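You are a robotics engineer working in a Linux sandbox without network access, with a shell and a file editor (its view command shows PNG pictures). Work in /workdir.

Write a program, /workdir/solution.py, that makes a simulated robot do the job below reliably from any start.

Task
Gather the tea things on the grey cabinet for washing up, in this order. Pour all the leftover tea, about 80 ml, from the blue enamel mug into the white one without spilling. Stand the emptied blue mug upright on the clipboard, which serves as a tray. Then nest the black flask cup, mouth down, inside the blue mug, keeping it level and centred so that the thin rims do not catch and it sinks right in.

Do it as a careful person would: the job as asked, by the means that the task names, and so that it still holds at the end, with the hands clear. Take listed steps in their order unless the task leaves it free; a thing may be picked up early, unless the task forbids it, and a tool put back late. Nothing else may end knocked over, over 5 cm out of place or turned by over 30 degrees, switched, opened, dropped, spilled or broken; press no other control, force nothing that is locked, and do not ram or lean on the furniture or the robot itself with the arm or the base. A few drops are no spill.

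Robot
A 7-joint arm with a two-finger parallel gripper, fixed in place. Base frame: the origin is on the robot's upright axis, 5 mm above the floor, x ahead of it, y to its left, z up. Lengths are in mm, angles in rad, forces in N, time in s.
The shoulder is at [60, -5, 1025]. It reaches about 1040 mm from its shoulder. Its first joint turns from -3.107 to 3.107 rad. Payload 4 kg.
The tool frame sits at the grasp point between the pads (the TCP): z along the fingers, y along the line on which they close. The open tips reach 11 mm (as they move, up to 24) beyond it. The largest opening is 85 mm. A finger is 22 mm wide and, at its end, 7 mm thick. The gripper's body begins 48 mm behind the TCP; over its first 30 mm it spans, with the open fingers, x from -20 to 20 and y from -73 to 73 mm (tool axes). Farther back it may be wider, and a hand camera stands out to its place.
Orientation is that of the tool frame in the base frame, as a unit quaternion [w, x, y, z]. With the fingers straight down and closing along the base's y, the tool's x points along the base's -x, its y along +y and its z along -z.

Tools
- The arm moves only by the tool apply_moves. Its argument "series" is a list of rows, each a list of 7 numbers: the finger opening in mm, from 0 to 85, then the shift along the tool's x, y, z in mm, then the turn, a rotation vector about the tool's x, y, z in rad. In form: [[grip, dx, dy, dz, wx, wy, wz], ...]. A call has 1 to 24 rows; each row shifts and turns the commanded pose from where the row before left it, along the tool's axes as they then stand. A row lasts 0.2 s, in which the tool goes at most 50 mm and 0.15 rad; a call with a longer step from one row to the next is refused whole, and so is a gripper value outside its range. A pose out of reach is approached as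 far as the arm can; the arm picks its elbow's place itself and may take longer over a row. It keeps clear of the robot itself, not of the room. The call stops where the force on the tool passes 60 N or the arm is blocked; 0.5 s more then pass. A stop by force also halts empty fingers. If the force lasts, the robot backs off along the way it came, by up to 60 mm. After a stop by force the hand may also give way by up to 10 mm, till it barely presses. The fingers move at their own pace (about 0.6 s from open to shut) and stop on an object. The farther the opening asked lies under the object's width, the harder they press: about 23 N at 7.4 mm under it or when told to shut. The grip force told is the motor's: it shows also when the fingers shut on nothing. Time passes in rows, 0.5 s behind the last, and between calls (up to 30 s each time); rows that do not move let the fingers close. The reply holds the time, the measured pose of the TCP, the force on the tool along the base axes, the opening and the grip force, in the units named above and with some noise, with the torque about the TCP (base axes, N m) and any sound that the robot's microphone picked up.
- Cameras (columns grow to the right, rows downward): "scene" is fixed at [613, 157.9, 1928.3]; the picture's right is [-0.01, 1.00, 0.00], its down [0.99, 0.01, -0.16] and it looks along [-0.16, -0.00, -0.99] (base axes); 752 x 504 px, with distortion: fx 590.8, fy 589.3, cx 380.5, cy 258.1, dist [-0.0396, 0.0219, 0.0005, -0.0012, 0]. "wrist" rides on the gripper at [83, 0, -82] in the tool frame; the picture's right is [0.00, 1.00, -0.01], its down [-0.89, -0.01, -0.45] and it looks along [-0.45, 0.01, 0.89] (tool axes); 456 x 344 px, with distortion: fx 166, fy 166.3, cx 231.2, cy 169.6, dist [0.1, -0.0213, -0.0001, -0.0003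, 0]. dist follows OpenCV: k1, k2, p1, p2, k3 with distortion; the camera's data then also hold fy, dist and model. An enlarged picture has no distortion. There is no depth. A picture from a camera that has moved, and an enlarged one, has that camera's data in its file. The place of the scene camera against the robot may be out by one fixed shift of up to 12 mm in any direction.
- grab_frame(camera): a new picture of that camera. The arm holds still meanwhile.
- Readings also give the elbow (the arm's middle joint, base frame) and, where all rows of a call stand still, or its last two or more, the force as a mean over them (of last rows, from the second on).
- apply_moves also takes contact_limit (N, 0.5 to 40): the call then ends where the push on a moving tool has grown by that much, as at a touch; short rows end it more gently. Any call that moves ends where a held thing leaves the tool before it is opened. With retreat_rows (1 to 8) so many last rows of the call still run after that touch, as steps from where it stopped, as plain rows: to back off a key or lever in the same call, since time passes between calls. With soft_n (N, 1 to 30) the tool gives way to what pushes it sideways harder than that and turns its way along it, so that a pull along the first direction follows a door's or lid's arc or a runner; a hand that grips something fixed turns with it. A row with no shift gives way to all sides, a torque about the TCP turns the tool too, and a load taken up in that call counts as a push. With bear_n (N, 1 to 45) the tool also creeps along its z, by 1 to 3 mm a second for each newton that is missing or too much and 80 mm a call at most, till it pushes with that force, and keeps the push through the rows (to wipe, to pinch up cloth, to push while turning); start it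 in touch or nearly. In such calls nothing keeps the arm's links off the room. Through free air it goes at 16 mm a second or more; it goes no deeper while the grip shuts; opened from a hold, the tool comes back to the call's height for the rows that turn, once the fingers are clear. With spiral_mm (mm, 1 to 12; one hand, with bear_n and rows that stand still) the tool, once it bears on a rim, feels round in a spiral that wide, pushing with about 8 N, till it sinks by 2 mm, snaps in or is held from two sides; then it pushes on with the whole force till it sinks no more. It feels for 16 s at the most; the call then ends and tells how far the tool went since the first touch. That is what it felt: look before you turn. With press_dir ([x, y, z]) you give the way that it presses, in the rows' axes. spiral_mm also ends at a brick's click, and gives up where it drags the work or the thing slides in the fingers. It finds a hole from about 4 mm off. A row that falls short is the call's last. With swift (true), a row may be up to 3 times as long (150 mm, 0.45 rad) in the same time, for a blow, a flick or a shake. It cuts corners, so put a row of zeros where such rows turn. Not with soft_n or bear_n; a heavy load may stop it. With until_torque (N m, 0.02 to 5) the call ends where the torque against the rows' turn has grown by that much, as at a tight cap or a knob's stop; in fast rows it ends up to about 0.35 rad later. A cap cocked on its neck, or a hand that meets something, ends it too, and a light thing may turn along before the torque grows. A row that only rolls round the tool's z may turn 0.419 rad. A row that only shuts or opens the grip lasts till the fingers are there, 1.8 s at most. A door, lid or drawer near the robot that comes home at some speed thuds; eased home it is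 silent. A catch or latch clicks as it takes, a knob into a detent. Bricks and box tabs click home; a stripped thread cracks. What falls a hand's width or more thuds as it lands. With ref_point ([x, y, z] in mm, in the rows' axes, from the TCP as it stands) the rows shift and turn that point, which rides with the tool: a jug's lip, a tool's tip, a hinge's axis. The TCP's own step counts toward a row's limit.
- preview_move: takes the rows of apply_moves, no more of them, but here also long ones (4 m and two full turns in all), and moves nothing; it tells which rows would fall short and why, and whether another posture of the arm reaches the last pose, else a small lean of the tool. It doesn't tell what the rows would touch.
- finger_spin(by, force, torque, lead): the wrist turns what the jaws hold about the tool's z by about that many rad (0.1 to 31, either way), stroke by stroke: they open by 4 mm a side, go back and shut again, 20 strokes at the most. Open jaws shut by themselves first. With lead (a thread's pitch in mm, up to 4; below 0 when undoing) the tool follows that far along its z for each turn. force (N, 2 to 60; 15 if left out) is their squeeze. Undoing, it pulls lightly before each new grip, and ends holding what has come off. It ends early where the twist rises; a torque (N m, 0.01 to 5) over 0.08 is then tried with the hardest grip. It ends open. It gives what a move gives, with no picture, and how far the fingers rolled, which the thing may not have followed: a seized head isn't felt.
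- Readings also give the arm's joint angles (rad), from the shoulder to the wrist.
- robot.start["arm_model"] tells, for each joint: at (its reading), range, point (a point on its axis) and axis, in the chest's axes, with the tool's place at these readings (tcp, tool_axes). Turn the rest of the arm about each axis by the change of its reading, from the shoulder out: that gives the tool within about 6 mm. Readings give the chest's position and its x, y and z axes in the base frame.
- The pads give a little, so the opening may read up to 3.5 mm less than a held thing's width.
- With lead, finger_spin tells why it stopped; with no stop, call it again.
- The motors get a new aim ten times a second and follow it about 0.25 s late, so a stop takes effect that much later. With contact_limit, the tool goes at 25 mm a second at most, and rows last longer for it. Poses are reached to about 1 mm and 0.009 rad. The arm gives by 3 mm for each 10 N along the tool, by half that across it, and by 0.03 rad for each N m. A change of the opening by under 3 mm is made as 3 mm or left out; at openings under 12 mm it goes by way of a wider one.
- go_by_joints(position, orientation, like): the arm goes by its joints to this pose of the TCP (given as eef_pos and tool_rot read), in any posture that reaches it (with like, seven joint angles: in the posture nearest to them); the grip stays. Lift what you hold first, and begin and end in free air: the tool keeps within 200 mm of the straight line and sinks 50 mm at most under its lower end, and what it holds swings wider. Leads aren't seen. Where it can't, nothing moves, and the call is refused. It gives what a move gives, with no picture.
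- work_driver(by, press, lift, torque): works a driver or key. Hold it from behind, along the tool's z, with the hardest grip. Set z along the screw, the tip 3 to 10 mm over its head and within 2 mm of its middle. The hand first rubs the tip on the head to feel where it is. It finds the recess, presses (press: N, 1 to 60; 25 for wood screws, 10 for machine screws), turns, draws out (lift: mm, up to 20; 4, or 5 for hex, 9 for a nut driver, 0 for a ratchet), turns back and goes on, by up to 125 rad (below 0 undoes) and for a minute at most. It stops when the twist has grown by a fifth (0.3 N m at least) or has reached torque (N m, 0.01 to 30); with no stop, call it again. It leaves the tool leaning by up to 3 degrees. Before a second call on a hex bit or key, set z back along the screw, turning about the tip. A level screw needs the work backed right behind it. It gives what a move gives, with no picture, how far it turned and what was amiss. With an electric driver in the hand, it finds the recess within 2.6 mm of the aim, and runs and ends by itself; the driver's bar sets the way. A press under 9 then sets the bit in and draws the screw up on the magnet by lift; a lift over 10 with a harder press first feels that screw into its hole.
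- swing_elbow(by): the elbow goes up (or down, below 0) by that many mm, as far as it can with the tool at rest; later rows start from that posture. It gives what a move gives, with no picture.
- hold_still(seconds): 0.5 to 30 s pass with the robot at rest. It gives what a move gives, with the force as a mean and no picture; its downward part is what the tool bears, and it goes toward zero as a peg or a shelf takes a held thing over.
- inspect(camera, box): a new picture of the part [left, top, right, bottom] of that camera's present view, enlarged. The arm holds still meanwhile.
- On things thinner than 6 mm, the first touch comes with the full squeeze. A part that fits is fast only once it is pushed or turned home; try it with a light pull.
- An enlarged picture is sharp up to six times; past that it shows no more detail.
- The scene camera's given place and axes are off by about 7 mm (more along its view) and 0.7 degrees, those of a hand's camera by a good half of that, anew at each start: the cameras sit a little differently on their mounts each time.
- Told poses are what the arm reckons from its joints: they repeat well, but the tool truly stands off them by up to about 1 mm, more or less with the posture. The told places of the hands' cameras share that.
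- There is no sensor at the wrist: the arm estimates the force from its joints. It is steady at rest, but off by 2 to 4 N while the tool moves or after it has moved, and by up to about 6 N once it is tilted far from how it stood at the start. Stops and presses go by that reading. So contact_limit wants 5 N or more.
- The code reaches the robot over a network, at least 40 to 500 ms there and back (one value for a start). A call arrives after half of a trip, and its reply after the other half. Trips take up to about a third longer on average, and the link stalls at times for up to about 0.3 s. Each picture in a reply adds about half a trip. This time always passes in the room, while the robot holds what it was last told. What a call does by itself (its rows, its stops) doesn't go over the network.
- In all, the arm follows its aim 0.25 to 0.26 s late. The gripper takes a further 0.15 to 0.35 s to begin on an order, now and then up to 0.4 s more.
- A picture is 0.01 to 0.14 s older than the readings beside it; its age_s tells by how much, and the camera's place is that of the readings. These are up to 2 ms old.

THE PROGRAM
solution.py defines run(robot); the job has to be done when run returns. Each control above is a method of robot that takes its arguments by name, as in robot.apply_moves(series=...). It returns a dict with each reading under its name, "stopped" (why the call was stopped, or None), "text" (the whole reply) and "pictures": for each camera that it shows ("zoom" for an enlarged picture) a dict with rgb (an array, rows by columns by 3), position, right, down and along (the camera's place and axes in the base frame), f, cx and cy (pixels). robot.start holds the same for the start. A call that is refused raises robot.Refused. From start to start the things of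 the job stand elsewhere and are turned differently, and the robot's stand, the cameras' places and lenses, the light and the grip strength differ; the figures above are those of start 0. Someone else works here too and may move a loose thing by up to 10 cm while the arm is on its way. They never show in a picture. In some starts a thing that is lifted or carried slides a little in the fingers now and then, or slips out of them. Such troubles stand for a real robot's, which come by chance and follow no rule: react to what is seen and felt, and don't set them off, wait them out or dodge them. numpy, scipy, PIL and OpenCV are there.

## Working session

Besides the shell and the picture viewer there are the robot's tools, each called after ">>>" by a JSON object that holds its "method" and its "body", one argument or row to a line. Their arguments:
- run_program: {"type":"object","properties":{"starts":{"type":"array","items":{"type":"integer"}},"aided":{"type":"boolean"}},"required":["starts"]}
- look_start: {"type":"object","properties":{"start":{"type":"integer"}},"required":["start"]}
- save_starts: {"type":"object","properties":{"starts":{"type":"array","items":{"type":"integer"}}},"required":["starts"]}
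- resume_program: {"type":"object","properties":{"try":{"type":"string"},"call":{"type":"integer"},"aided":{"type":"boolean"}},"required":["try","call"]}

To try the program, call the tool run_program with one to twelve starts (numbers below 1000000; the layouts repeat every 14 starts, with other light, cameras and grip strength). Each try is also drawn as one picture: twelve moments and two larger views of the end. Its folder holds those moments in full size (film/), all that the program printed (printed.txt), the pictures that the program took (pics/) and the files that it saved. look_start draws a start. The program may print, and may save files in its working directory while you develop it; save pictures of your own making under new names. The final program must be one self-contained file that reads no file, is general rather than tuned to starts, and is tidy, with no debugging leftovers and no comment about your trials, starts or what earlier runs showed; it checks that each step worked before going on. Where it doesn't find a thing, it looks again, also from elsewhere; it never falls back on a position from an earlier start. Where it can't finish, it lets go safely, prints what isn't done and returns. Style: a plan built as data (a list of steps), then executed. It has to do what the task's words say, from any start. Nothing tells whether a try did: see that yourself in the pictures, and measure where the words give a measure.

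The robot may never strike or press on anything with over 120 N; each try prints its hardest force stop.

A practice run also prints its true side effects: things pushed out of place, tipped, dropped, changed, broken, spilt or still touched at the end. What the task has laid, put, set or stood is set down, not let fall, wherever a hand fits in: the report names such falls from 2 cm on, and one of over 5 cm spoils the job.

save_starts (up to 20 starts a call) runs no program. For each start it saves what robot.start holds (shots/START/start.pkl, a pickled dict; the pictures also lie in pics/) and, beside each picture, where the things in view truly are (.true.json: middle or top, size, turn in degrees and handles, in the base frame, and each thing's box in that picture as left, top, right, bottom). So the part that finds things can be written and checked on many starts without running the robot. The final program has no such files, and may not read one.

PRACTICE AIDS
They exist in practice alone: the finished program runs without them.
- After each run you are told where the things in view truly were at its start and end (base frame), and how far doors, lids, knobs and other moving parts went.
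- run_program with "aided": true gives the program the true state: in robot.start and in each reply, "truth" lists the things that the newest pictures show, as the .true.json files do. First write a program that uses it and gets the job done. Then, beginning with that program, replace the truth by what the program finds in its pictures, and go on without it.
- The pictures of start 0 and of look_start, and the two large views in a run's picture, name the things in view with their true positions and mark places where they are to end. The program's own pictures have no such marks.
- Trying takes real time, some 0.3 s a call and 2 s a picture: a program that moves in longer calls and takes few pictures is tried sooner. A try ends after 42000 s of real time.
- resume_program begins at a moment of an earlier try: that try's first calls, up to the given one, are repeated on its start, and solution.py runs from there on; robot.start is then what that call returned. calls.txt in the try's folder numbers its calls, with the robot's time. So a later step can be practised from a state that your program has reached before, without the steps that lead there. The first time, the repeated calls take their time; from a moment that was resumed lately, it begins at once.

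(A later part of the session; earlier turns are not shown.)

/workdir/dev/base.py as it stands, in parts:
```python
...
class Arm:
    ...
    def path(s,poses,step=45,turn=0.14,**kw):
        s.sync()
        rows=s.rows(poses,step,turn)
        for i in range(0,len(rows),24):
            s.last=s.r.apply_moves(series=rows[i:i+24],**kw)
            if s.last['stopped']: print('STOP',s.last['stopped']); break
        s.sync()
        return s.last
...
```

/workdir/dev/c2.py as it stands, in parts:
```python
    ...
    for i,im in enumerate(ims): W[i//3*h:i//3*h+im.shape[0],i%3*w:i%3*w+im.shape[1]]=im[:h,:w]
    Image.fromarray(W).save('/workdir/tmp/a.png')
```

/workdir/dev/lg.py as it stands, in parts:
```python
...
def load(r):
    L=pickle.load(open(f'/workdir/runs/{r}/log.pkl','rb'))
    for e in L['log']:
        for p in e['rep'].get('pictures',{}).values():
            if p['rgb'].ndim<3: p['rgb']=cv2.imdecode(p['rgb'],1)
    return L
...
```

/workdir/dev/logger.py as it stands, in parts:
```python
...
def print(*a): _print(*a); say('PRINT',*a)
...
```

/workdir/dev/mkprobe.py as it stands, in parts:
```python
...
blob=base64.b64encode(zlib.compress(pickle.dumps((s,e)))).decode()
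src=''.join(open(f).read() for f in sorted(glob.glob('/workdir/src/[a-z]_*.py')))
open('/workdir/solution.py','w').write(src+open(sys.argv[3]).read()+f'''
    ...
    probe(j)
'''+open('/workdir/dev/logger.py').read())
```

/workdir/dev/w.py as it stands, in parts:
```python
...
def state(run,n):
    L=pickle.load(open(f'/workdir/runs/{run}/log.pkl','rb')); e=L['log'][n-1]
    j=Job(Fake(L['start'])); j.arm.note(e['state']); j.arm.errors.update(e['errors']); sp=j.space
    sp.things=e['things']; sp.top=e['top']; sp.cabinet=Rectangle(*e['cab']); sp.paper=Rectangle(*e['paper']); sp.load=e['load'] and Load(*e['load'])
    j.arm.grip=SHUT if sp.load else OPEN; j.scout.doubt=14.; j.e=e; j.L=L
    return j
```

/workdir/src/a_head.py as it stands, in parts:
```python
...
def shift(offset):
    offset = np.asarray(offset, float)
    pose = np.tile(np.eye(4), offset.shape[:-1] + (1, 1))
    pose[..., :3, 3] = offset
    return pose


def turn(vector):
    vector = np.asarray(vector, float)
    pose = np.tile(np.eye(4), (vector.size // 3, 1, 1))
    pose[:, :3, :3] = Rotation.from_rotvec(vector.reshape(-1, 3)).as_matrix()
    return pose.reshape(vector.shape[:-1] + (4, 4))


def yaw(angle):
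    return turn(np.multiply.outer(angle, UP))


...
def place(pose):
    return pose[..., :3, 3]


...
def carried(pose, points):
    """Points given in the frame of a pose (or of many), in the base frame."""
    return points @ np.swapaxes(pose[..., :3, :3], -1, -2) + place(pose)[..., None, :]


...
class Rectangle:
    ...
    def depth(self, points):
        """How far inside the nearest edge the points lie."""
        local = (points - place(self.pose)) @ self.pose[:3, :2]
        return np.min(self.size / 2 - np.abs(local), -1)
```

```bash
cd /workdir && cat src/f_job.py; cat dev/logger.py dev/mk.sh
```

```text
# ---------------------------------------------------------------- the job

LOOKOUT_RANGE = (-1.35, 1.15)  # azimuths at which the drawn-in hand clears the robot's mast
GENTLY = {"speed": 80.0, "rate": 0.4}
POUR_STAGES = ((BRINK, 14, 0.07), (14, 17, 0.07), (17, 20, 0.07), (20, 23, 0.15))  # TILTS, rad/s


class Job:
    """The steps; each raises Trouble unless it has worked."""

    def __init__(self, robot):
        self.arm = Arm(robot)
        self.space = Workspace(self.arm)
        self.scout = Scout(self.space)
        x, y, _ = place(self.arm.pose) - self.arm.shoulder
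        azimuths = np.clip(np.arctan2(y, x), *LOOKOUT_RANGE) + 0.45 * np.array([0, -1, 1, -2, 2])
        self.lookouts = deque(azimuths[azimuths == np.clip(azimuths, *LOOKOUT_RANGE)])

    def step_back(self):
        """Take the open hand to a place high up and near the robot."""
        arm, space = self.arm, self.space
        azimuth = self.lookouts[0]
        point = np.r_[(arm.shoulder + 350 * heading(azimuth))[:2], space.top + 300]
        arm.fingers(OPEN)
        if KINDS.keys() <= space.things.keys():
            space.go(hover_poses(point, [0], 0))
            self.scout.take_stock()
            return
        if place(arm.pose)[2] < point[2] - 40:
            arm.rise(point[2] - place(arm.pose)[2])
        arm.take_posture(shift(point) @ yaw(azimuth + np.clip(arm.angles[6], -2, 2)) @ DOWN)

    def holding(self):
        if not self.space.load:
            return False
        low, high = KINDS[self.space.load.name].widths
        return self.arm.squeeze > 5 and low < self.arm.width < high

    def check_load(self):
        load = self.space.load
        view = self.holding() and self.scout.watch_load()
        if not view or load.slide() > KINDS[load.name].slide:
            raise Trouble(f"the {load.name} does not sit right in the hand")
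        return view

    def pick_up(self, name):
        arm, space, kind = self.arm, self.space, KINDS[name]
        self.scout.visit(name)
        for _ in range(3):
            planned = place(space.things[name])
            reach, load = kind.choose_grip(space)
            space.go(reach[None, :1])
            offset = place(self.scout.see(name)[1]) - planned
            if norm(offset) < 4:
                break
        else:
            raise Trouble(f"the {name} does not stay in its place")
        self.scout.take_stock(but=name)
        arm.fingers(kind.opening)
        if arm.follow(shift(offset) @ reach, speed=25, touch=9):
            raise Trouble(f"the fingers met something on their way to the {name}")
        if apart(place(self.scout.see(name)[1]), planned + offset) > 5:
            raise Trouble(f"the {name} has been moved")
        arm.fingers(SHUT)
        space.load = load
        if not self.holding():
            raise Trouble(f"the fingers missed the {name}")
        arm.rise(CARRY_HEIGHT, speed=35)
        self.check_load()

    def let_go(self):
        """Open the hand, note that its load stands below, and draw back."""
        arm, space, load = self.arm, self.space, self.space.load
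        pose, kind = arm.pose @ load.pose, KINDS[load.name]
        top = np.r_[place(pose)[:2], space.top + kind.height]
        space.things[load.name], space.load = shift(top) @ yaw(bearing(pose) + load.handle), None
        arm.fingers(kind.opening)
        arm.rise(np.clip(top[2] + 50 - place(arm.pose)[2], 30, 70), speed=80)
        arm.fingers(OPEN)

    def carry_over(self, feet, costs=0.0):
        """Bring the load upright over the best of some places where it is to stand."""
        load = self.space.load
        heights = KINDS[load.name].height + np.array([CARRY_HEIGHT, 0, 60])
        poses = shift(feet[:, None] + np.outer(heights, UP))[:, None] @ yaw(around(24))[:, None]
        self.space.go(load.tool(np.concatenate(poses)), costs=np.repeat(costs, 24), **GENTLY)

    def set_down(self):
        """Lower the load until it bears, and let go."""
        arm, space = self.arm, self.space

        def height():
            return carried(arm.pose @ space.load.pose, space.load.points)[:, 2].min() - space.top

        for _ in range(3):
            arm.rise(-height() - 10, speed=15, touch=6)
            if height() < BOARD_THICKNESS + 5 or not self.scout.watch_load():
                self.let_go()
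                return
        arm.rise(CARRY_HEIGHT, speed=35)
        self.scout.take_stock(but=space.load.name)
        raise Trouble(f"something is under the {space.load.name}")

    def pour(self):
        arm, space, scout, load = self.arm, self.space, self.scout, self.space.load
        for _ in range(3):
            aim = place(space.things["white mug"])
            poses = pour_poses(space, load)
            index = space.go(load.tool(poses), ["white mug"], pour_costs(space, poses), **GENTLY)
            self.check_load()
            if apart(place(scout.see("white mug")[1]), aim) < 5:
                break
        else:
            raise Trouble("the white mug does not stay in its place")

        def tip(first, last, rate):
            stages = np.linspace(first, last, abs(last - first) + 1).round().astype(int)
            arm.follow(load.tool(pour_poses(space, load, AZIMUTHS[[index]])[0, stages]), 60, rate)

        def tea_left():
            view = self.check_load()
            if apart(place(scout.see("white mug")[1]), aim) > 8:
                raise Trouble("the white mug has been moved")
            return tea_share(view, arm.pose @ load.pose) > 0.12

        try:
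            tip(0, BRINK, 0.25)
            tea_left()
            for stage in POUR_STAGES:
                tip(*stage)
                scout.watch_load()
            arm.wait(2)
            tip(len(TILTS) - 1, BRINK, 0.4)
            if tea_left():
                raise Trouble("tea is left in the blue mug")
        finally:
            arm.wait(0.5)
            if self.holding():
                tip(np.abs(TILTS - tilt(arm.pose @ load.pose)).argmin(), 0, 0.4)

    def stand_on_clipboard(self):
        space, scout = self.space, self.scout
        scout.take_stock(but="blue mug")
        scout.find_paper(place(space.paper.pose), 330)
        for _ in range(3):
            aim = place(space.paper.pose)
            self.carry_over(aim[None])
            scout.find_paper(aim, 330)
            self.check_load()
            if apart(place(space.paper.pose), aim) < 15:
                break
        self.carry_over(place(space.paper.pose)[None])
        self.set_down()
        self.check_clipboard()

    def nest(self):
        arm, space, load = self.arm, self.space, self.space.load
        for _ in range(4):
            aim = place(space.things["blue mug"])
            space.go(load.tool(nest_poses(space)), ["blue mug"], speed=120, rate=0.5)
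            arm.wait(0.5)
            rim = place(self.scout.see("blue mug")[1])
            if apart(rim, aim) > 8:
                self.check_clipboard()
                continue
            level = shift(rim) @ yaw(bearing(arm.pose @ load.pose))
            self.check_load()
            arm.follow(load.tool(level @ [BESIDE, OVER]), speed=60)
            self.check_load()
            if not arm.follow(load.tool(level @ TWIST_IN), speed=20, rate=0.6, touch=8):
                arm.rise(rim[2] + 3 - place(arm.pose @ PAD_CORNER)[2], speed=20, touch=8)
            if place(arm.pose @ PAD_CORNER)[2] < rim[2] + 8:
                break
            arm.follow(load.tool(level @ OVER), speed=20)
        else:
            raise Trouble("the cup does not go into the blue mug")
        self.let_go()
        if not self.nested():
            raise Trouble("the cup has not sunk right in")

    def nested(self):
        """Whether the cup's end lies level and below the rim in the blue mug."""
        view, mug = self.scout.visit("blue mug", lean=25, distance=90)
        seat = shift((MUG_FLOOR + CUP_HEIGHT - MUG_HEIGHT) * UP) @ mug
        cup, share = measure(view, cup_top_outline, seat, 5, 20)
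        return share > SURE and norm(place(cup) - place(seat)) < 7

    def on_clipboard(self):
        """Whether the blue mug is seen standing wholly on the clipboard."""
        if not self.scout.find("blue mug"):
            return False
        mug = place(self.space.things["blue mug"])
        self.scout.find_paper(mug, 330)
        return self.space.paper.depth(mug) > MUG_RADIUS

    def check_clipboard(self):
        if not self.on_clipboard():
            raise Trouble("the blue mug does not stand on the clipboard")

    def put_aside(self):
        """Set the load down: where it stood or has room below it, or else on a free spot nearby."""
        space, name = self.space, self.space.load.name
        here = place(self.arm.pose @ space.load.pose)

        def room(feet):
            return np.min([space.cabinet.depth(feet), -space.paper.depth(feet) - 15]
                          + [apart(feet, top) - radius for top, radius in space.posts([name])], 0)

        if room(here) < (20 if apart(here, place(space.things[name])) < 15 else 80):
            feet = self.scout.vacant(name, 0, 30)
            costs = (apart(feet, here) + np.maximum(apart(feet, 0), 620)) / 400
            costs += np.maximum(80 - room(feet), 0)
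            best = np.argsort(costs)[:12]
            self.carry_over(feet[best], costs[best])
        self.set_down()

    def recover(self):
        """Put down what is held, and step back to look from elsewhere."""
        arm, space = self.arm, self.space
        if self.holding():
            arm.wait(1)  # for a fresh reading of the grip
        if self.holding():
            self.put_aside()
        elif space.load:
            self.let_go()
        elif place(arm.pose)[2] < space.top + MUG_HEIGHT + 40:
            arm.rise(60, speed=80)
        self.lookouts.rotate(-1)
        self.step_back()


@dataclass
class Step:
    goal: str
    do: Callable
    holding: str = ""  # what has to be picked up for it
    done: Callable = None  # tells after a failure whether the goal holds
    after: "Step" = None  # whose goal still has to hold for it


def make_plan(job):
    stand = Step("stand the blue mug on the clipboard", job.stand_on_clipboard,
                 holding="blue mug", done=job.on_clipboard)
    return [
        Step("take the hand out of the view", job.step_back),
        Step("find the things on the cabinet", job.scout.survey),
        Step("calibrate the hand camera", job.scout.calibrate_hand_camera),
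        Step("take the hand out of the view again", job.step_back),
        Step("align the scene camera", job.scout.align_scene_camera),
        Step("measure the white mug and the flask", job.scout.look_round),
        Step("pour the tea into the white mug", job.pour, holding="blue mug"),
        stand,
        Step("nest the cup in the blue mug", job.nest, holding="cup", done=job.nested, after=stand),
        Step("see that both stand on the clipboard", job.check_clipboard),
    ]


def attempt(job, step, failures, tries=6):
    """Do a step, recovering after each failure; tell whether it has worked."""
    for failed in range(tries):
        try:
            if failed and not job.space.load:
                if step.done and step.done():
                    return True
                if step.after and not (step.after.done() or attempt(job, step.after, failures)):
                    return False
            if step.holding and not job.space.load:
                job.pick_up(step.holding)
            step.do()
            return True
        except failures as trouble:
            print(f"Could not {step.goal}: {trouble}")
        try:
            job.recover()
        except failures as trouble:
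            print(f"Could not get clear: {trouble}")
    return False


def run(robot):
    job = Job(robot)
    plan = make_plan(job)
    for number, step in enumerate(plan):
        if not attempt(job, step, (Trouble, robot.Refused)):
            print("Not done: " + "; ".join(left.goal for left in plan[number:]))
            return
    print("The tea is poured, and the cup is nested in the blue mug on the clipboard.")


import pickle, traceback, time as _time
np.set_printoptions(precision=1,suppress=True,linewidth=200)
NOTES=[]
def say(*a): NOTES.append('[%d %.0fs] '%(R.n,R.last['time_s'])+' '.join(str(x) for x in a))
def _axis(t):
    p=np.array(t['centre'])-(14.5*heading(t['yaw']*DEG) if t['name']=='enamel mug' else 0); p[2]=t['foot_top_z'][1]; return p
class Logged:
    def __init__(s,robot):
        s.r=robot; s.start=robot.start; s.Refused=robot.Refused; s.log=[]; s.tag=''; s.last=robot.start; s.n=0; s.T={}
    def truths(s,T):
        mugs=[t for t in T if t['name']=='enamel mug']
        for t in T:
            n={'flask cup':'cup','vacuum flask':'flask'}.get(t['name'],t['name'])
            if n=='enamel mug':
                n=('blue mug','white mug')[mugs.index(t)] if len(mugs)==2 else 'white mug' if 'white mug' in s.T and apart(_axis(t),_axis(s.T['white mug']))<10 and t['tilt']==0 else 'blue mug'
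            o=s.T.get(n); s.T[n]=t; held=J and J.space.load and J.space.load.name==n
            if o and not held and (norm(np.subtract(o['centre'],t['centre']))>2.5 or abs(o['tilt']-t['tilt'])>2): say('TRUTH'+'!'*bool(apart(np.array(o['centre']),np.array(t['centre']))>7 or abs(o['tilt']-t['tilt'])>6),n,o['centre'],o['yaw'],'->',t['centre'],t['yaw'],'tilt',t['tilt'],'tcp',s.last['eef_pos'])
    def __getattr__(s,name):
        f=getattr(s.r,name)
        def call(**kw):
            rep=f(**kw); s.n+=1; q=s.last['joint angles'][2]
            where='/'.join(fr.name for fr in traceback.extract_stack()[:-1] if fr.name not in('wrapped','<genexpr>')).split('attempt/')[-1]
            if 'eef_pos' in rep: s.last=rep
            if rep.get('truth'): s.truths(rep['truth'])
            r=dict(rep); r['pictures']={c:dict(p,rgb=cv2.imencode('.png',p['rgb'])[1]) for c,p in rep.get('pictures',{}).items()}
            sp=J.space
            s.log.append(dict(n=s.n,call=name,kw=kw,tag=where,where=where,rep=r,T=dict(s.T),errors={k:v.copy() for k,v in J.arm.errors.items()},things=dict(sp.things),top=sp.top,
                 cab=sp.cabinet and (sp.cabinet.pose,sp.cabinet.size),paper=sp.paper and (sp.paper.pose,sp.paper.size),load=sp.load and (sp.load.name,sp.load.pose,sp.load.handle),
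                 state={k:s.last.get(k) for k in('time_s','eef_pos','tool_rot','width','gripper_force','wrist_force','joint angles','elbow','stopped')}))
            if name=='swing_elbow': say('elbow by %.0f q3 %.2f -> %.2f'%(kw['by'],q,rep['joint angles'][2]))
            for line in rep['text'].split('\n'):
                if name not in('inspect','grab_frame') and not line.startswith(('time_s','eef_pos','tool_rot','wrist_force','moment','width','gripper_force','joint angles','elbow','joints allow','chest','mean force')): say('  >',where,line[:110].replace('the force on the tool changed by as much as was asked; the commanded pose now lies on the ro','TOUCH'),s.last['eef_pos'],s.last['wrist_force'])
            return rep
        return call
LAST={}
def hook(owner,name,after):
    f=owner[name] if isinstance(owner,dict) else getattr(owner,name)
    def wrapped(*a,**k):
        r=f(*a,**k); after(r,*a,**k); return r
    owner.__setitem__(name,wrapped) if isinstance(owner,dict) else setattr(owner,name,wrapped)
hook(globals(),'measure',lambda r,v,o,p,*a,**k:(LAST.update(m=r),LAST.setdefault('all',[]).append(r[1]),o is cup_top_outline and say('cup top %.2f'%r[1],place(r[0])-place(p))))
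hook(globals(),'fit',lambda r,*a:LAST.setdefault('fits',[]).append(r[1]))
hook(Arm,'zoom',lambda *a,**k:LAST.update(fits=[]))
hook(globals(),'find_handle',lambda r,*a:LAST.setdefault('h',[]).append('(%.0f %.2f)'%(wrap(r[0])/DEG,r[1])))
hook(KINDS['cup'],'identify',lambda r,*a:say('   cup?',r,'rim %.2f'%LAST['all'][-1],LAST.pop('m',0) and ''))
hook(globals(),'tea_share',lambda r,*a:say('tea %.2f'%r))
hook(globals(),'flask_score',lambda r,*a:LAST.setdefault('f',[]).append('%.1f'%r.max(initial=-99)))
hook(Scout,'note_flask',lambda r,s,*a,**k:say('flask',*LAST.pop('f'),place(s.space.things.get('flask',np.eye(4))),R.T.get('flask',{}).get('centre')))
hook(globals(),'find_rectangle',lambda r,*a,**k:say('paper' if k['bright'] else 'cabinet','%.2f'%r[1],place(r[0].pose),round(bearing(r[0].pose)/DEG),r[0].size,k['bright'] and R.T.get('clipboard',{}).get('centre')))
hook(Scout,'sight',lambda r,s,n,c,g:say('sight',n,c,*(['%.2f'%LAST['m'][1],'' if r else 'NO',place(LAST['m'][0])]+(['err',place(LAST.pop('m')[0])-_axis(R.T[n])] if n in R.T else [LAST.pop('m') and '']) if 'm' in LAST else ['out of view'])))
hook(Scout,'spot',lambda r,s,n,c,g:LAST.get('h') and NOTES.__setitem__(-1,NOTES[-1]+' h '+' '.join(LAST.pop('h'))+' noted %.0f true %s '%(bearing(s.space.things.get(n,np.eye(4)))/DEG,R.T.get(n,{}).get('yaw'))+('' if r else 'REJECTED')))
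hook(Scout,'calibrate_hand_camera',lambda r,s:say('wrist error',s.arm.errors['wrist']/[1,1,1,DEG,DEG,DEG]))
def _load(r,s):
    l=s.space.load; p=s.arm.pose@l.pose; LAST.pop('m',0)
    say('load %.2f/%d'%(max(LAST['fits']),len(LAST['fits'])),'' if r else 'NO',place(l.pose),'lean %.1f roll %.1f slide %.1f tilt %.1f true %s'%(180-tilt(l.pose)/DEG,l.pose[1,2]/DEG,l.slide(),tilt(p)/DEG,R.T.get(l.name,{}).get('tilt')),'w',s.arm.width,R.last['gripper_force'],'q3',s.arm.angles[2])
hook(Scout,'watch_load',_load)
hook(Job,'__init__',lambda r,s,robot:globals().update(J=s))
_print=print
def print(*a): _print(*a); say('PRINT',*a)
_run=run; J=None
def run(robot):
    global R
    R=Logged(robot); R.truths(robot.start.get('truth') or []); t=_time.process_time()
    try: _run(R)
    except Exception: print(traceback.format_exc())
    _print('cpu %.0f'%(_time.process_time()-t),*[n for n in NOTES if 'TRUTH!' in n],sep='\n')
    open('notes.txt','w').write('\n'.join(NOTES)+'\n')
    pickle.dump(dict(start=dict(robot.start),log=R.log),open('log.pkl','wb'))
#!/bin/bash
cd /workdir; cat src/[a-z]_*.py "$@" > solution.py; python3 -c "import ast;ast.parse(open('solution.py').read())"
```

>>> {"method": "run_program", "body": {
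  "starts": [5,1,2,3,13,11],
  "aided": true
}}

```text
start 5: the program ran to its end; ended at 260 s after 168 calls; force stops 0; side effects: none; picture: runs/020_start5/film.png
truly, at the start (base frame, mm): enamel mug middle [481.0, 211.0, 931.0], turned 180.0 degrees; enamel mug middle [594.0, 125.0, 931.0], turned -146.0 degrees; clipboard middle [491.0, 501.0, 900.0], turned -125.0 degrees; flask cup middle [675.0, 375.0, 924.0], turned 106.0 degrees
truly, at the end (base frame, mm): enamel mug middle [480.0, 490.0, 935.0], turned -102.0 degrees; enamel mug middle [591.0, 67.0, 931.0], turned -146.0 degrees; clipboard middle [491.0, 501.0, 900.0], turned -125.0 degrees; flask cup middle [483.0, 504.0, 932.0], turned 120.0 degrees; vacuum flask middle [789.0, 253.0, 1018.0], turned -18.0 degrees
Could not pour the tea into the white mug: the hand camera does not see the white mug standing
The tea is poured, and the cup is nested in the blue mug on the clipboard.
cpu 85
[44 71s] TRUTH! white mug [594.0, 125.0, 931.0] -146.0 -> [591.0, 67.0, 931.0] -146.0 tilt 0 tcp [531.7, 221.9, 951.0]

start 1: the program ran to its end; ended at 225 s after 118 calls; force stops 0; side effects: none; picture: runs/020_start1/film.png
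truly, at the start (base frame, mm): enamel mug middle [632.0, 68.0, 941.0], turned 29.0 degrees; enamel mug middle [734.0, -40.0, 941.0], turned -36.0 degrees; clipboard middle [494.0, 346.0, 910.0], turned -109.0 degrees; flask cup middle [751.0, 170.0, 934.0], turned 125.0 degrees
truly, at the end (base frame, mm): enamel mug middle [493.0, 361.0, 945.0], turned 76.0 degrees; enamel mug middle [734.0, -40.0, 941.0], turned -36.0 degrees; clipboard middle [494.0, 346.0, 910.0], turned -109.0 degrees; flask cup middle [490.0, 347.0, 942.0], turned -177.0 degrees
The tea is poured, and the cup is nested in the blue mug on the clipboard.
cpu 55

start 2: the program ran to its end; ended at 217 s after 123 calls; force stops 0; side effects: none; picture: runs/020_start2/film.png
truly, at the start (base frame, mm): enamel mug middle [372.0, 158.0, 939.0], turned 0.0 degrees; enamel mug middle [579.0, 128.0, 939.0], turned -142.0 degrees; clipboard middle [317.0, 389.0, 909.0], turned 120.0 degrees; flask cup middle [552.0, 297.0, 933.0], turned 144.0 degrees
truly, at the end (base frame, mm): enamel mug middle [331.0, 404.0, 944.0], turned 58.0 degrees; enamel mug middle [579.0, 128.0, 939.0], turned -142.0 degrees; clipboard middle [317.0, 389.0, 909.0], turned 120.0 degrees; flask cup middle [324.0, 391.0, 941.0], turned 164.0 degrees
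The tea is poured, and the cup is nested in the blue mug on the clipboard.
cpu 55

start 3: the program ran to its end; ended at 191 s after 122 calls; force stops 0; side effects: none; picture: runs/020_start3/film.png
truly, at the start (base frame, mm): enamel mug middle [485.0, 129.0, 949.0], turned 132.0 degrees; enamel mug middle [616.0, -85.0, 949.0], turned -72.0 degrees; clipboard middle [306.0, 339.0, 918.0], turned -142.0 degrees; flask cup middle [583.0, 193.0, 942.0], turned 146.0 degrees
truly, at the end (base frame, mm): enamel mug middle [290.0, 348.0, 953.0], turned 151.0 degrees; enamel mug middle [616.0, -85.0, 949.0], turned -72.0 degrees; clipboard middle [306.0, 339.0, 918.0], turned -142.0 degrees; flask cup middle [303.0, 341.0, 950.0], turned -139.0 degrees
The tea is poured, and the cup is nested in the blue mug on the clipboard.
cpu 50

start 13: the program ran to its end; ended at 195 s after 172 calls; force stops 0; side effects: mug tipped; spilled 79 ml or g; something was spilt; picture: runs/020_start13/film.png
truly, at the start (base frame, mm): enamel mug middle [456.0, 166.0, 944.0], turned -107.0 degrees; enamel mug middle [628.0, 117.0, 944.0], turned -113.0 degrees; clipboard middle [377.0, 436.0, 912.0], turned 147.0 degrees; flask cup middle [599.0, 368.0, 937.0], turned -159.0 degrees
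truly, at the end (base frame, mm): enamel mug middle [518.0, -247.0, 38.0], turned -30.0 degrees; enamel mug middle [628.0, 117.0, 944.0], turned -113.0 degrees; clipboard middle [377.0, 436.0, 912.0], turned 147.0 degrees; flask cup middle [599.0, 368.0, 937.0], turned -159.0 degrees
Could not pour the tea into the white mug: the arm stopped in row 18: the held thing left the tool; the commanded pose is now the measured one
Could not pour the tea into the white mug: the hand camera does not see the blue mug standing
Could not pour the tea into the white mug: the hand camera does not see the blue mug standing
Could not pour the tea into the white mug: the hand camera does not see the blue mug standing
Could not pour the tea into the white mug: the hand camera does not see the blue mug standing
Could not pour the tea into the white mug: the hand camera does not see the blue mug standing
Not done: pour the tea into the white mug; stand the blue mug on the clipboard; nest the cup in the blue mug; see that both stand on the clipboard
cpu 71
[51 89s] TRUTH! blue mug [541.0, -71.0, 855.0] -101.0 -> [461.0, -252.0, 59.0] -33.0 tilt 74 tcp [653.3, 11.7, 991.5]
[52 90s] TRUTH! blue mug [461.0, -252.0, 59.0] -33.0 -> [518.0, -247.0, 38.0] -30.0 tilt 88 tcp [653.5, 12.2, 1032.5]

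start 11: the program ran to its end; ended at 224 s after 139 calls; force stops 0; side effects: none; picture: runs/020_start11/film.png
truly, at the start (base frame, mm): enamel mug middle [536.0, 82.0, 938.0], turned 25.0 degrees; enamel mug middle [641.0, -1.0, 938.0], turned -104.0 degrees; clipboard middle [419.0, 426.0, 908.0], turned 150.0 degrees; flask cup middle [593.0, 210.0, 931.0], turned 92.0 degrees; vacuum flask middle [821.0, 102.0, 1025.0], turned -163.0 degrees
truly, at the end (base frame, mm): enamel mug middle [430.0, 420.0, 942.0], turned -58.0 degrees; enamel mug middle [649.0, 6.0, 938.0], turned -96.0 degrees; clipboard middle [419.0, 426.0, 908.0], turned 150.0 degrees; flask cup middle [422.0, 433.0, 940.0], turned 92.0 degrees
The tea is poured, and the cup is nested in the blue mug on the clipboard.
cpu 57
[55 84s] TRUTH! white mug [641.0, -1.0, 938.0] -104.0 -> [649.0, 6.0, 938.0] -96.0 tilt 0 tcp [646.7, -108.3, 988.8]
```

```bash
cd /workdir && sed -n 1,200p runs/020_start13/notes.txt | cut -c1-220 | head -70; cat dev/lg.py dev/tr.py
```

```text
[4 3s] paper 0.81 [373.7 440.7 904.5] 148 [205.8 284.2] [377.0, 436.0, 912.0]
[6 3s] sight blue mug scene 0.86  [458.4 185.  974.7] err [-1.8  5.2 -9.3] h (-102 0.53) (-102 0.53) noted -102 true -107.0 
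[8 3s] sight white mug scene 0.90  [633.5 136.9 973.7] err [ -0.2   6.5 -10.3] h (142 0.01) (-114 0.57) noted -114 true -113.0 
[8 3s] cabinet 0.54 [556.1 306.4 894.2] 52 [449.9 747.8] False
[8 3s] flask 16.7 [ 828.1  166.4 1149.2] None
[10 3s] sight cup scene 0.91  [596.5 376.7 957.5] err [ -2.5   8.7 -12.5]
[10 3s]    cup? cup rim 0.16 
[12 20s] sight blue mug wrist 0.85  [460.3 176.4 982.9] err [ 0.  -3.4 -1.1] h (-110 0.44) noted -110 true -107.0 
[15 29s] elbow by 68 q3 1.32 -> 0.46
[16 29s] sight blue mug wrist 0.88  [464.2 183.5 982.8] err [ 4.   3.6 -1.2] h (-106 0.51) noted -106 true -107.0 
[18 33s] sight blue mug wrist 0.86  [459.  183.3 982.9] err [-1.2  3.5 -1.1] h (-104 0.29) noted -106 true -107.0 
[20 37s] sight blue mug wrist 0.79  [458.2 179.  982.7] err [-2.  -0.8 -1.3] h (-106 0.46) noted -106 true -107.0 
[21 37s] sight blue mug wrist 0.77  [462.1 180.3 983.3] err [ 1.8  0.5 -0.7] h (-108 0.46) noted -108 true -107.0 
[21 37s] wrist error [ 3.7 -1.4 -1.  -0.1 -0.  -0.1]
[24 42s] sight blue mug scene 0.85  [458.4 185.  974.6] err [-1.8  5.2 -9.4] h (-106 0.53) noted -106 true -107.0 
[25 42s] sight white mug scene 0.88  [633.5 136.9 973.3] err [ -0.1   6.6 -10.7] h (-110 0.54) noted -110 true -113.0 
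[26 42s] sight cup scene 0.87  [596.5 376.6 957.7] err [ -2.5   8.6 -12.3]
[28 42s] flask 10.5 10.6 [ 828.1  166.4 1149.2] [803.0, 152.0, 1030.0]
[29 42s] sight blue mug scene 0.85  [458.4 185.  974.6] err [-1.8  5.2 -9.4]
[31 42s] flask 9.8 [ 827.7  137.7 1158.3] [803.0, 152.0, 1030.0]
[33 49s] sight white mug wrist 0.88  [634.9 130.2 982.2] err [ 1.2 -0.1 -1.8] h (-112 0.48) noted -112 true -113.0 
[34 49s] flask 16.6 [ 815.7  145.7 1158.3] [803.0, 152.0, 1030.0]
[36 53s] sight blue mug wrist 0.82  [461.4 180.1 983.6] err [ 1.1  0.2 -0.4] h (-108 0.44) noted -108 true -107.0 
[38 65s] sight blue mug wrist 0.87  [462.1 179.9 983.8] err [ 1.9  0.  -0.2] h (-108 0.44) noted -108 true -107.0 
[39 65s] sight white mug scene 0.92  [637.2 132.1 982.4] err [ 3.6  1.7 -1.6] h (-110 0.57) noted -110 true -113.0 
[40 65s] sight cup scene 0.88  [600.1 371.3 968.2] err [ 1.1  3.3 -1.8]
[42 65s] flask 17.8 17.8 [ 815.7  145.7 1158.3] [803.0, 152.0, 1030.0]
[45 72s] sight blue mug wrist 0.89  [461.3 179.5 984.5] err [ 1.1 -0.3  0.5] h (-110 0.35) noted -108 true -107.0 
[46 74s] TRUTH blue mug [456.0, 166.0, 944.0] -107.0 -> [455.0, 163.0, 944.0] -111.0 tilt 1 tcp [428.5, 162.6, 963.2]
[48 76s] load 0.82/16  [  8.3  36.4 -20.1] lean 28.4 roll 1.2 slide -1.4 tilt 1.8 true 2 w 9.6 40.2 q3 -0.445
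[50 88s]   > pour/go/follow stopped in row 18: the held thing left the tool; the commanded pose is now the measured one [653.2, 11.8, 991.2] [0.5, 0.7, -2.0]
[50 88s] PRINT Could not pour the tea into the white mug: the arm stopped in row 18: the held thing left the tool; the commanded pose is now the measured one
[51 89s] TRUTH! blue mug [541.0, -71.0, 855.0] -101.0 -> [461.0, -252.0, 59.0] -33.0 tilt 74 tcp [653.3, 11.7, 991.5]
[51 89s]   > recover/let_go/fingers heard: thud [653.3, 11.7, 991.5] [0.8, 0.6, -1.6]
[52 90s] TRUTH! blue mug [461.0, -252.0, 59.0] -33.0 -> [518.0, -247.0, 38.0] -30.0 tilt 88 tcp [653.5, 12.2, 1032.5]
[55 97s] sight blue mug scene out of view
[56 97s] sight blue mug wrist 0.18 NO [701.5  26.9 983.3] err [196.1 266.6 876.3]
[58 97s] sight blue mug scene 0.18 NO [703.7 133.4 992.5] err [198.3 373.2 885.5]
[60 97s] sight blue mug wrist 0.15 NO [677.6  -1.1 983.5] err [172.1 238.7 876.5]
[61 97s] sight white mug scene 0.95  [637.2 132.1 982.6] err [ 3.5  1.7 -1.4] h (-110 0.59) noted -110 true -113.0 
[62 97s] sight cup scene 0.88  [600.1 371.3 968.2] err [ 1.1  3.3 -1.8]
[64 97s] flask 11.2 11.2 [ 815.7  145.7 1158.3] [803.0, 152.0, 1030.0]
[66 106s] sight blue mug wrist 0.12 NO [699.6  35.1 992.4] err [194.1 274.9 885.4]
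[68 106s] sight blue mug wrist 0.13 NO [587.4  51.4 994.7] err [ 81.9 291.2 887.7]
[69 106s] sight blue mug wrist 0.15 NO [492.  129.1 988.8] err [-13.4 368.8 881.8]
[70 106s] sight blue mug wrist 0.12 NO [684.    3.3 986.2] err [178.5 243.1 879.2]
[71 106s] sight blue mug wrist 0.09 NO [729.9 196.6 997. ] err [224.5 436.3 890. ]
[71 106s] sight blue mug scene out of view
[73 106s] sight blue mug scene 0.24 NO [872.2 172.1 986.6] err [366.8 411.9 879.6]
[74 106s] sight blue mug scene 0.11 NO [260.2 612.3 984.2] err [-245.2  852.1  877.2]
[75 106s] sight blue mug scene 0.19 NO [153.  517.  987.4] err [-352.5  756.7  880.4]
[76 106s] sight blue mug scene 0.16 NO [482.4 460.3 979.4] err [-23.1 700.1 872.4]
[76 106s] PRINT Could not pour the tea into the white mug: the hand camera does not see the blue mug standing
[78 118s] sight blue mug scene out of view
[78 118s] sight blue mug wrist out of view
[80 118s] sight blue mug scene 0.12 NO [704.6 133.4 989.2] err [199.2 373.1 882.2]
[81 118s] sight blue mug wrist out of view
[82 118s] sight white mug scene 0.94  [637.2 132.1 982.6] err [ 3.5  1.7 -1.4] h (-110 0.58) noted -110 true -113.0 
[83 118s] sight cup scene 0.87  [600.1 371.2 968.3] err [ 1.1  3.2 -1.7]
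[85 118s] flask 15.5 15.5 [ 815.7  145.7 1158.3] [803.0, 152.0, 1030.0]
[87 123s] sight blue mug wrist 0.12 NO [683.   21.4 981.8] err [177.6 261.1 874.8]
[89 123s] sight blue mug wrist 0.22 NO [868.6   3.4 989.3] err [363.1 243.1 882.3]
[90 123s] sight blue mug wrist 0.27 NO [786.6 108.2 979.3] err [281.1 347.9 872.3]
[91 123s] sight blue mug wrist 0.14 NO [721.7  28.5 983.8] err [216.3 268.3 876.8]
[92 123s] sight blue mug wrist 0.13 NO [549.7  45.8 981.8] err [ 44.3 285.5 874.8]
[92 123s] sight blue mug scene out of view
[94 123s] sight blue mug scene 0.11 NO [766.6 186.8 990.8] err [261.2 426.6 883.8]
[95 123s] sight blue mug scene 0.15 NO [149.5 520.  979.7] err [-355.9  759.8  872.7]
[96 123s] sight blue mug scene 0.09 NO [710.4 244.2 981.4] err [204.9 483.9 874.4]
[97 123s] sight blue mug scene 0.18 NO [250.1 647.8 979.8] err [-255.3  887.5  872.8]
import pickle,sys,re,cv2
def load(r):
    L=pickle.load(open(f'/workdir/runs/{r}/log.pkl','rb'))
    for e in L['log']:
        for p in e['rep'].get('pictures',{}).values():
            if p['rgb'].ndim<3: p['rgb']=cv2.imdecode(p['rgb'],1)
    return L
if __name__=='__main__':
    for e in load(sys.argv[1])['log'][int(sys.argv[2])-1:int(sys.argv[3])]:
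        r=e['rep']
        if 'eef_pos' in r: print(e['n'],e['where'][-30:],len(e['kw'].get('series',[])),r['time_s'],r['eef_pos'],r['joint angles'],r['wrist_force'],r['width'])
import sys,pickle
L=pickle.load(open(f'/workdir/runs/{sys.argv[1]}/log.pkl','rb'))
for e in L['log'][int(sys.argv[2])-1:int(sys.argv[3])]:
    s=e['state']; o=[]
    for n in sys.argv[4:]:
        t=e['T'][n]; o+=[t['centre'],t['yaw'],t['tilt'],t['foot_top_z']]
    print(e['n'],e['where'][-18:],s['time_s'],s['eef_pos'],s['width'],s['gripper_force'],s['wrist_force'],'|',*o)
```

```bash
cd /workdir && cut -c1-220 runs/020_start11/notes.txt | sed -n 20,70p
```

```text
[29 36s] flask 12.0 12.0 [ 826.5  103.3 1130.6] [821.0, 102.0, 1025.0]
[30 36s] sight blue mug scene 0.95  [509.   89.6 957.4] err [-13.9  13.7 -20.6]
[32 36s] flask 13.3 [ 840.5   89.3 1152.6] [821.0, 102.0, 1025.0]
[34 42s] sight white mug wrist 0.83  [645.2  13.2 977.9] err [ 0.6  0.2 -0.1] h (-106 0.54) noted -106 true -104.0 
[35 42s] flask 19.8 [ 824.5  101.3 1152.6] [821.0, 102.0, 1025.0]
[37 46s] sight blue mug wrist 0.94  [523.   75.8 978. ] err [ 0.1 -0.1  0. ] h (24 0.79) noted 24 true 25.0 
[39 60s] elbow by 16 q3 0.67 -> 0.44
[40 60s] sight blue mug wrist 0.84  [522.   75.8 979. ] err [-0.9 -0.1  1. ] h (24 0.86) noted 24 true 25.0 
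[41 60s] sight white mug scene 0.89  [645.4  10.9 974.9] err [ 0.9 -2.2 -3.1] h (114 0.68) noted 114 true -104.0 
[42 60s] sight cup scene 0.23 NO [593.4 198.9 959.6] err [  0.4 -11.1  -5.4]
[42 60s] sight cup wrist out of view
[44 60s] sight cup scene 0.32 NO [585.  274.5 969.8] err [-8.  64.5  4.8]
[45 60s] sight cup wrist out of view
[47 60s] flask 14.2 14.2 [ 824.5  101.3 1152.6] [821.0, 102.0, 1025.0]
[50 67s] sight blue mug wrist 0.84  [522.1  76.  979.1] err [-0.7  0.1  1.1] h (18 0.24) noted 24 true 25.0 
[53 70s] load 0.91/16  [  9.1  36.9 -18.3] lean 30.5 roll 1.3 slide -0.2 tilt 1.4 true 1 w 10.7 33.8 q3 0.412
[55 84s] TRUTH! white mug [641.0, -1.0, 938.0] -104.0 -> [649.0, 6.0, 938.0] -96.0 tilt 0 tcp [646.7, -108.3, 988.8]
[56 85s] elbow by 25 q3 -0.83 -> -0.31
[57 85s] load 0.89/1  [  8.9  36.9 -18.6] lean 29.9 roll 1.6 slide -0.6 tilt 0.6 true 1 w 10.7 33.8 q3 -0.312
[58 85s] sight white mug wrist 0.85  [650.1  21.5 978.8] err [-0.4  1.1  0.8] h (-96 0.48) noted -96 true -96.0 
[60 88s] load 0.91/1  [  8.9  36.9 -18.6] lean 29.8 roll 1.6 slide -0.6 tilt 0.4 true 1 w 10.7 33.6 q3 -0.321
[61 88s] sight white mug wrist 0.92  [650.5  21.6 978.1] err [-0.   1.2  0.1] h (-98 0.59) noted -98 true -96.0 
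[63 92s] load 0.83/1  [  9.1  36.9 -18.7] lean 30.4 roll 1.7 slide -0.8 tilt 45.6 true 44 w 10.4 34.1 q3 -0.096
[64 92s] sight white mug wrist 0.88  [650.6  21.4 977.9] err [ 0.1  0.9 -0.1] h (-98 0.34) noted -98 true -96.0 
[64 92s] tea 0.00
[67 101s] load 0.82/1  [  9.2  37.  -18.6] lean 30.5 roll 2.0 slide -0.9 tilt 70.3 true 69 w 10.4 33.9 q3 0.049
[69 105s] load 0.85/1  [  9.1  36.9 -18.6] lean 30.2 roll 1.7 slide -0.8 tilt 84.7 true 84 w 10.4 34.0 q3 0.133
[71 110s] load 0.77/16  [  9.   37.  -18.4] lean 30.5 roll 1.6 slide -0.5 tilt 100.3 true 99 w 10.4 33.9 q3 0.239
[73 115s] load 0.54/16 NO [  9.   37.  -18.4] lean 30.5 roll 1.6 slide -0.5 tilt 115.1 true 114 w 10.4 33.9 q3 0.316
[76 124s] load 0.87/1  [  9.   37.  -18.6] lean 30.2 roll 1.9 slide -0.8 tilt 44.7 true 44 w 10.4 33.9 q3 -0.086
[77 124s] sight white mug wrist 0.86  [650.5  21.2 977.8] err [ 0.   0.7 -0.2] h (-98 0.37) noted -98 true -96.0 
[77 124s] tea 0.00
[80 129s] sight white mug scene 0.96  [651.   18.1 975.6] err [ 0.5 -2.3 -2.4] h (-98 0.41) noted -98 true -96.0 
[81 129s] sight cup scene 0.90  [595.6 210.4 958.8] err [ 2.6  0.4 -6.2]
[83 129s] paper 0.81 [425.8 435.6 902.1] 149 [218.4 301.6] [419.0, 426.0, 908.0]
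[87 144s] elbow by 23 q3 -0.66 -> -0.25
[89 144s] paper 0.74 [424.3 433.  902.1] 150 [222.6 307.4] [419.0, 426.0, 908.0]
[90 144s] load 0.86/1  [  9.   37.2 -18.6] lean 30.2 roll 2.1 slide -0.9 tilt 0.2 true 1 w 10.4 33.4 q3 -0.251
[92 148s]   > stand_on_clipboard/set_down/rise/follow stopped in row 12: the force on the tool changed by as much as was asked; the commanded pose now lies on the r [413.6, 398.1, 962.5] [-0.2, -2.3, 0.6]
[96 153s] sight blue mug wrist 0.94  [423.4 434.4 983. ] err [-0.1  1.   1. ] h (-58 0.89) noted -58 true -59.0 
[98 153s] paper 0.68 [421.9 431.8 902.1] 150 [222.6 307.4] [419.0, 426.0, 908.0]
[100 157s] sight cup wrist 0.89  [593.7 210.7 964.4] err [ 0.7  0.7 -0.6]
[102 158s] sight cup wrist 0.88  [593.7 210.4 964. ] err [ 0.7  0.4 -1. ]
[103 158s] sight blue mug scene 0.98  [428.  437.6 982.3] err [4.5 4.2 0.3] h (-60 0.88) noted -60 true -59.0 
[104 158s] sight white mug scene 0.95  [651.1  18.1 974.9] err [ 0.6 -2.3 -3.1] h (-98 0.55) noted -98 true -96.0 
[106 158s] flask 16.4 16.4 [ 824.5  101.3 1152.6] [821.0, 102.0, 1025.0]
[109 164s] sight cup wrist 0.83  [593.5 210.2 965.9] err [0.5 0.2 0.9]
[112 168s] load 0.92/16  [ -1.    0.4 -10.4] lean 0.1 roll 0.1 slide -0.4 tilt 0.4 true 0 w 73.1 33.1 q3 -0.007
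[115 173s] sight blue mug wrist 0.89  [422.6 433.3 982.1] err [-0.9 -0.1  0.1] h (-60 0.73) noted -60 true -59.0 
[116 173s] load 0.87/16  [-2.3  0.7 -9.7] lean 1.6 roll 0.3 slide 0.2 tilt 1.6 true 0 w 73.1 33.9 q3 -0.073
[118 178s] load 0.93/1  [ -2.7   0.7 -10.2] lean 2.6 roll 0.4 slide -0.3 tilt 1.1 true 1 w 73.1 33.2 q3 -0.087
```

View /workdir/runs/020_start13/film.png

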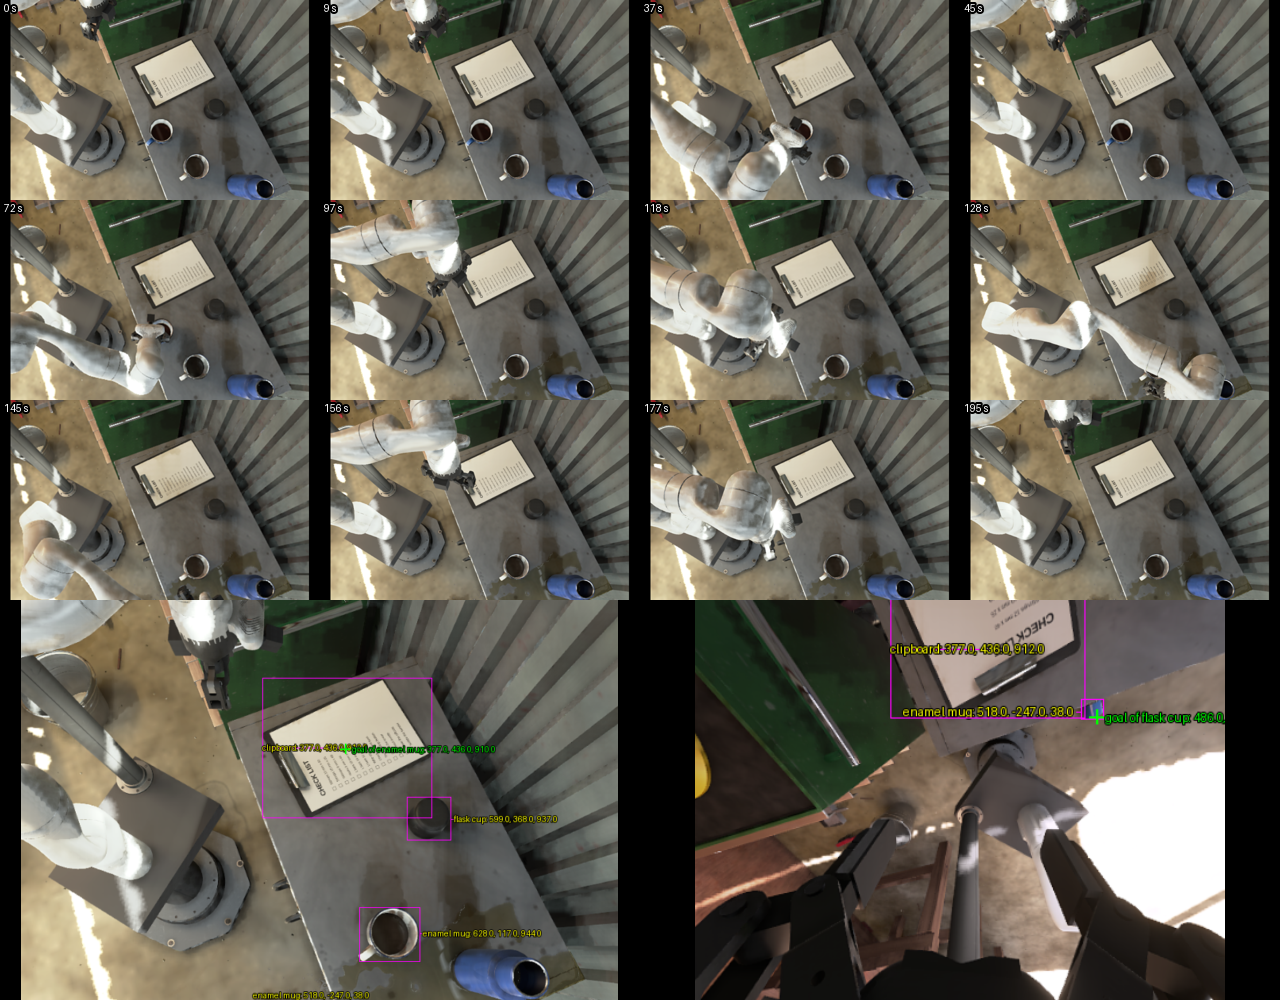

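```bash
cd /workdir && cat > dev/path.py <<'EOF'
# python3 path.py RUN FROM TO : draw the load's path from above
import sys,pickle,numpy as np,cv2
sys.path.insert(0,'/workdir/dev')
import glob
src=''.join(open(f).read() for f in sorted(glob.glob('/workdir/src/[a-z]_*.py')))
exec(src)
def draw(run,a,b):
    L=pickle.load(open(f'/workdir/runs/{run}/log.pkl','rb'))['log']
    im=np.full((800,800,3),255,np.uint8)
    P=lambda p:(int((p[1]+250)*0.9),int((p[0]-100)*0.9))
    e=L[a-1]
    for r,c in ((e['cab'],(0,0,0)),(e['paper'],(150,150,150))):
        pts=carried(r[0],np.array([[sx*r[1][0]/2,sy*r[1][1]/2,0] for sx,sy in((1,1),(1,-1),(-1,-1),(-1,1))]))
        cv2.polylines(im,[np.array([P(p) for p in pts])],True,c,1)
    for n,p in e['things'].items():
        cv2.circle(im,P(place(p)),int(0.9*(44 if 'mug' in n else 38)),(0,120,0),1); cv2.putText(im,n[:5],P(place(p)),0,0.4,(0,0,0))
        if 'mug' in n: cv2.line(im,P(place(p)),P(place(p@shift([74,0,0]))),(0,120,0),2)
    for i in range(a,b+1):
        e=L[i-1]
        if 'series' not in e['kw'] or not e['load']: continue
        s=L[i-2]['state']; pose=shift(s['eef_pos']); pose[:3,:3]=Rotation.from_quat(np.roll(s['tool_rot'],-1)).as_matrix()
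        cab=Rectangle(*e['cab'])
        for k,row in enumerate(e['kw']['series']):
            pose=pose@shift(row[1:4])@turn(row[4:])
            m=pose@e['load'][1]
            cv2.circle(im,P(place(m)),2,(255,0,0),-1)
            if k%6==0: cv2.circle(im,P(place(m)),40,(255,180,180),1); cv2.line(im,P(place(m)),P(place(m@yaw(e['load'][2])@shift([74,0,0]))),(255,0,0),1); cv2.circle(im,P(place(pose)),3,(0,0,255),-1)
            if '-v' in sys.argv: print(i,k+1,place(m).round(),round(place(m)[2]-e['top']-80),'depth %.0f'%cab.depth(place(m)))
    cv2.putText(im,run,(10,20),0,0.6,(0,0,0))
    return im
if __name__=='__main__':
    A=[x for x in sys.argv[1:] if x!='-v']
    cv2.imwrite('/workdir/tmp/a.png',np.hstack([draw(A[i],int(A[i+1]),int(A[i+2])) for i in range(0,len(A),3)]))
EOF
cd dev && python3 path.py 020_start13 48 50 020_start11 53 55 -v | head -60; python3 lg.py 020_start13 44 52
```

```text
49 1 [ 458.  160. 1012.] 29 depth 51
49 2 [ 454.  145. 1012.] 29 depth 37
49 3 [ 450.  130. 1012.] 29 depth 22
49 4 [ 447.  114. 1012.] 29 depth 8
49 5 [ 443.   99. 1012.] 29 depth -7
49 6 [ 439.   84. 1012.] 29 depth -21
49 7 [ 436.   68. 1012.] 29 depth -35
49 8 [ 433.   53. 1012.] 29 depth -49
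49 9 [ 430.   37. 1012.] 29 depth -63
49 10 [ 427.   22. 1012.] 29 depth -77
49 11 [ 425.    6. 1012.] 29 depth -91
49 12 [ 423.  -10. 1013.] 29 depth -105
49 13 [ 421.  -25. 1013.] 29 depth -118
49 14 [ 421.  -41. 1013.] 29 depth -131
49 15 [ 422.  -57. 1013.] 29 depth -143
49 16 [ 424.  -72. 1013.] 30 depth -153
49 17 [ 430.  -87. 1013.] 30 depth -161
49 18 [ 441.  -98. 1013.] 30 depth -163
50 1 [ 456. -103. 1011.] 28 depth -158
50 2 [ 471. -103. 1012.] 28 depth -148
50 3 [ 487. -100. 1012.] 28 depth -136
50 4 [ 502.  -95. 1012.] 28 depth -123
50 5 [ 516.  -88. 1012.] 28 depth -109
50 6 [ 530.  -81. 1012.] 29 depth -95
50 7 [ 544.  -73. 1012.] 29 depth -80
50 8 [ 557.  -65. 1012.] 29 depth -66
50 9 [ 571.  -57. 1012.] 29 depth -51
50 10 [ 584.  -48. 1012.] 29 depth -36
50 11 [ 597.  -40. 1012.] 29 depth -21
50 12 [ 610.  -31. 1012.] 29 depth -6
50 13 [ 623.  -22. 1012.] 29 depth 9
50 14 [ 636.  -12. 1013.] 29 depth 24
50 15 [ 649.   -3. 1013.] 29 depth 39
50 16 [ 661.    6. 1013.] 29 depth 55
50 17 [ 674.   15. 1013.] 29 depth 70
50 18 [ 687.   25. 1013.] 30 depth 85
54 1 [ 523.   69. 1007.] 29 depth 151
54 2 [ 523.   62. 1007.] 29 depth 146
54 3 [ 523.   56. 1007.] 29 depth 142
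54 4 [ 523.   49. 1007.] 30 depth 137
54 5 [ 523.   43. 1007.] 30 depth 133
54 6 [ 523.   36. 1007.] 30 depth 129
54 7 [ 523.   30. 1007.] 30 depth 125
54 8 [ 523.   23. 1007.] 30 depth 121
54 9 [ 524.   17. 1007.] 30 depth 117
54 10 [ 524.   11. 1007.] 30 depth 114
54 11 [ 525.    5. 1008.] 30 depth 110
54 12 [ 5.260e+02 -1.000e+00  1.008e+03] 30 depth 107
54 13 [ 527.   -7. 1008.] 30 depth 104
54 14 [ 528.  -12. 1008.] 30 depth 101
54 15 [ 529.  -18. 1008.] 30 depth 99
54 16 [ 531.  -23. 1008.] 30 depth 96
54 17 [ 533.  -28. 1008.] 30 depth 94
54 18 [ 534.  -33. 1008.] 30 depth 93
54 19 [ 537.  -38. 1008.] 30 depth 91
54 20 [ 539.  -42. 1008.] 31 depth 90
54 21 [ 541.  -47. 1008.] 31 depth 89
54 22 [ 544.  -51. 1008.] 31 depth 88
54 23 [ 547.  -55. 1008.] 31 depth 88
54 24 [ 550.  -58. 1008.] 31 depth 88
44 pick_up/follow 14 71.9 [428.2, 162.0, 962.0] [-0.251, 0.478, -0.44, 1.719, -0.323, 1.168, 2.032] [0.0, -1.3, 0.2] 36.5
46 pick_up/fingers 1 74.2 [428.5, 162.6, 963.2] [-0.251, 0.471, -0.442, 1.721, -0.323, 1.162, 2.033] [0.7, 0.0, 3.2] 9.6
47 pick_up/rise/follow 5 76.0 [428.1, 161.9, 990.4] [-0.257, 0.44, -0.445, 1.67, -0.326, 1.246, 2.004] [0.6, -0.7, -2.6] 9.6
49 pour/go/follow 18 83.4 [407.6, -111.4, 989.3] [-0.723, 0.508, -0.274, 1.525, -0.182, 1.529, 2.531] [0.4, -1.4, -2.1] 6.7
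50 pour/go/follow 18 87.8 [653.2, 11.8, 991.2] [-0.26, 0.998, -0.288, 0.569, -0.202, 1.829, 2.077] [0.5, 0.7, -2.0] 0.0
51 recover/let_go/fingers 1 89.1 [653.3, 11.7, 991.5] [-0.262, 0.997, -0.288, 0.572, -0.202, 1.827, 2.077] [0.8, 0.6, -1.6] 36.0
52 recover/let_go/rise/follow 3 90.3 [653.5, 12.2, 1032.5] [-0.241, 1.012, -0.291, 0.403, -0.211, 1.97, 2.026] [0.4, -3.1, 0.5] 36.0
```

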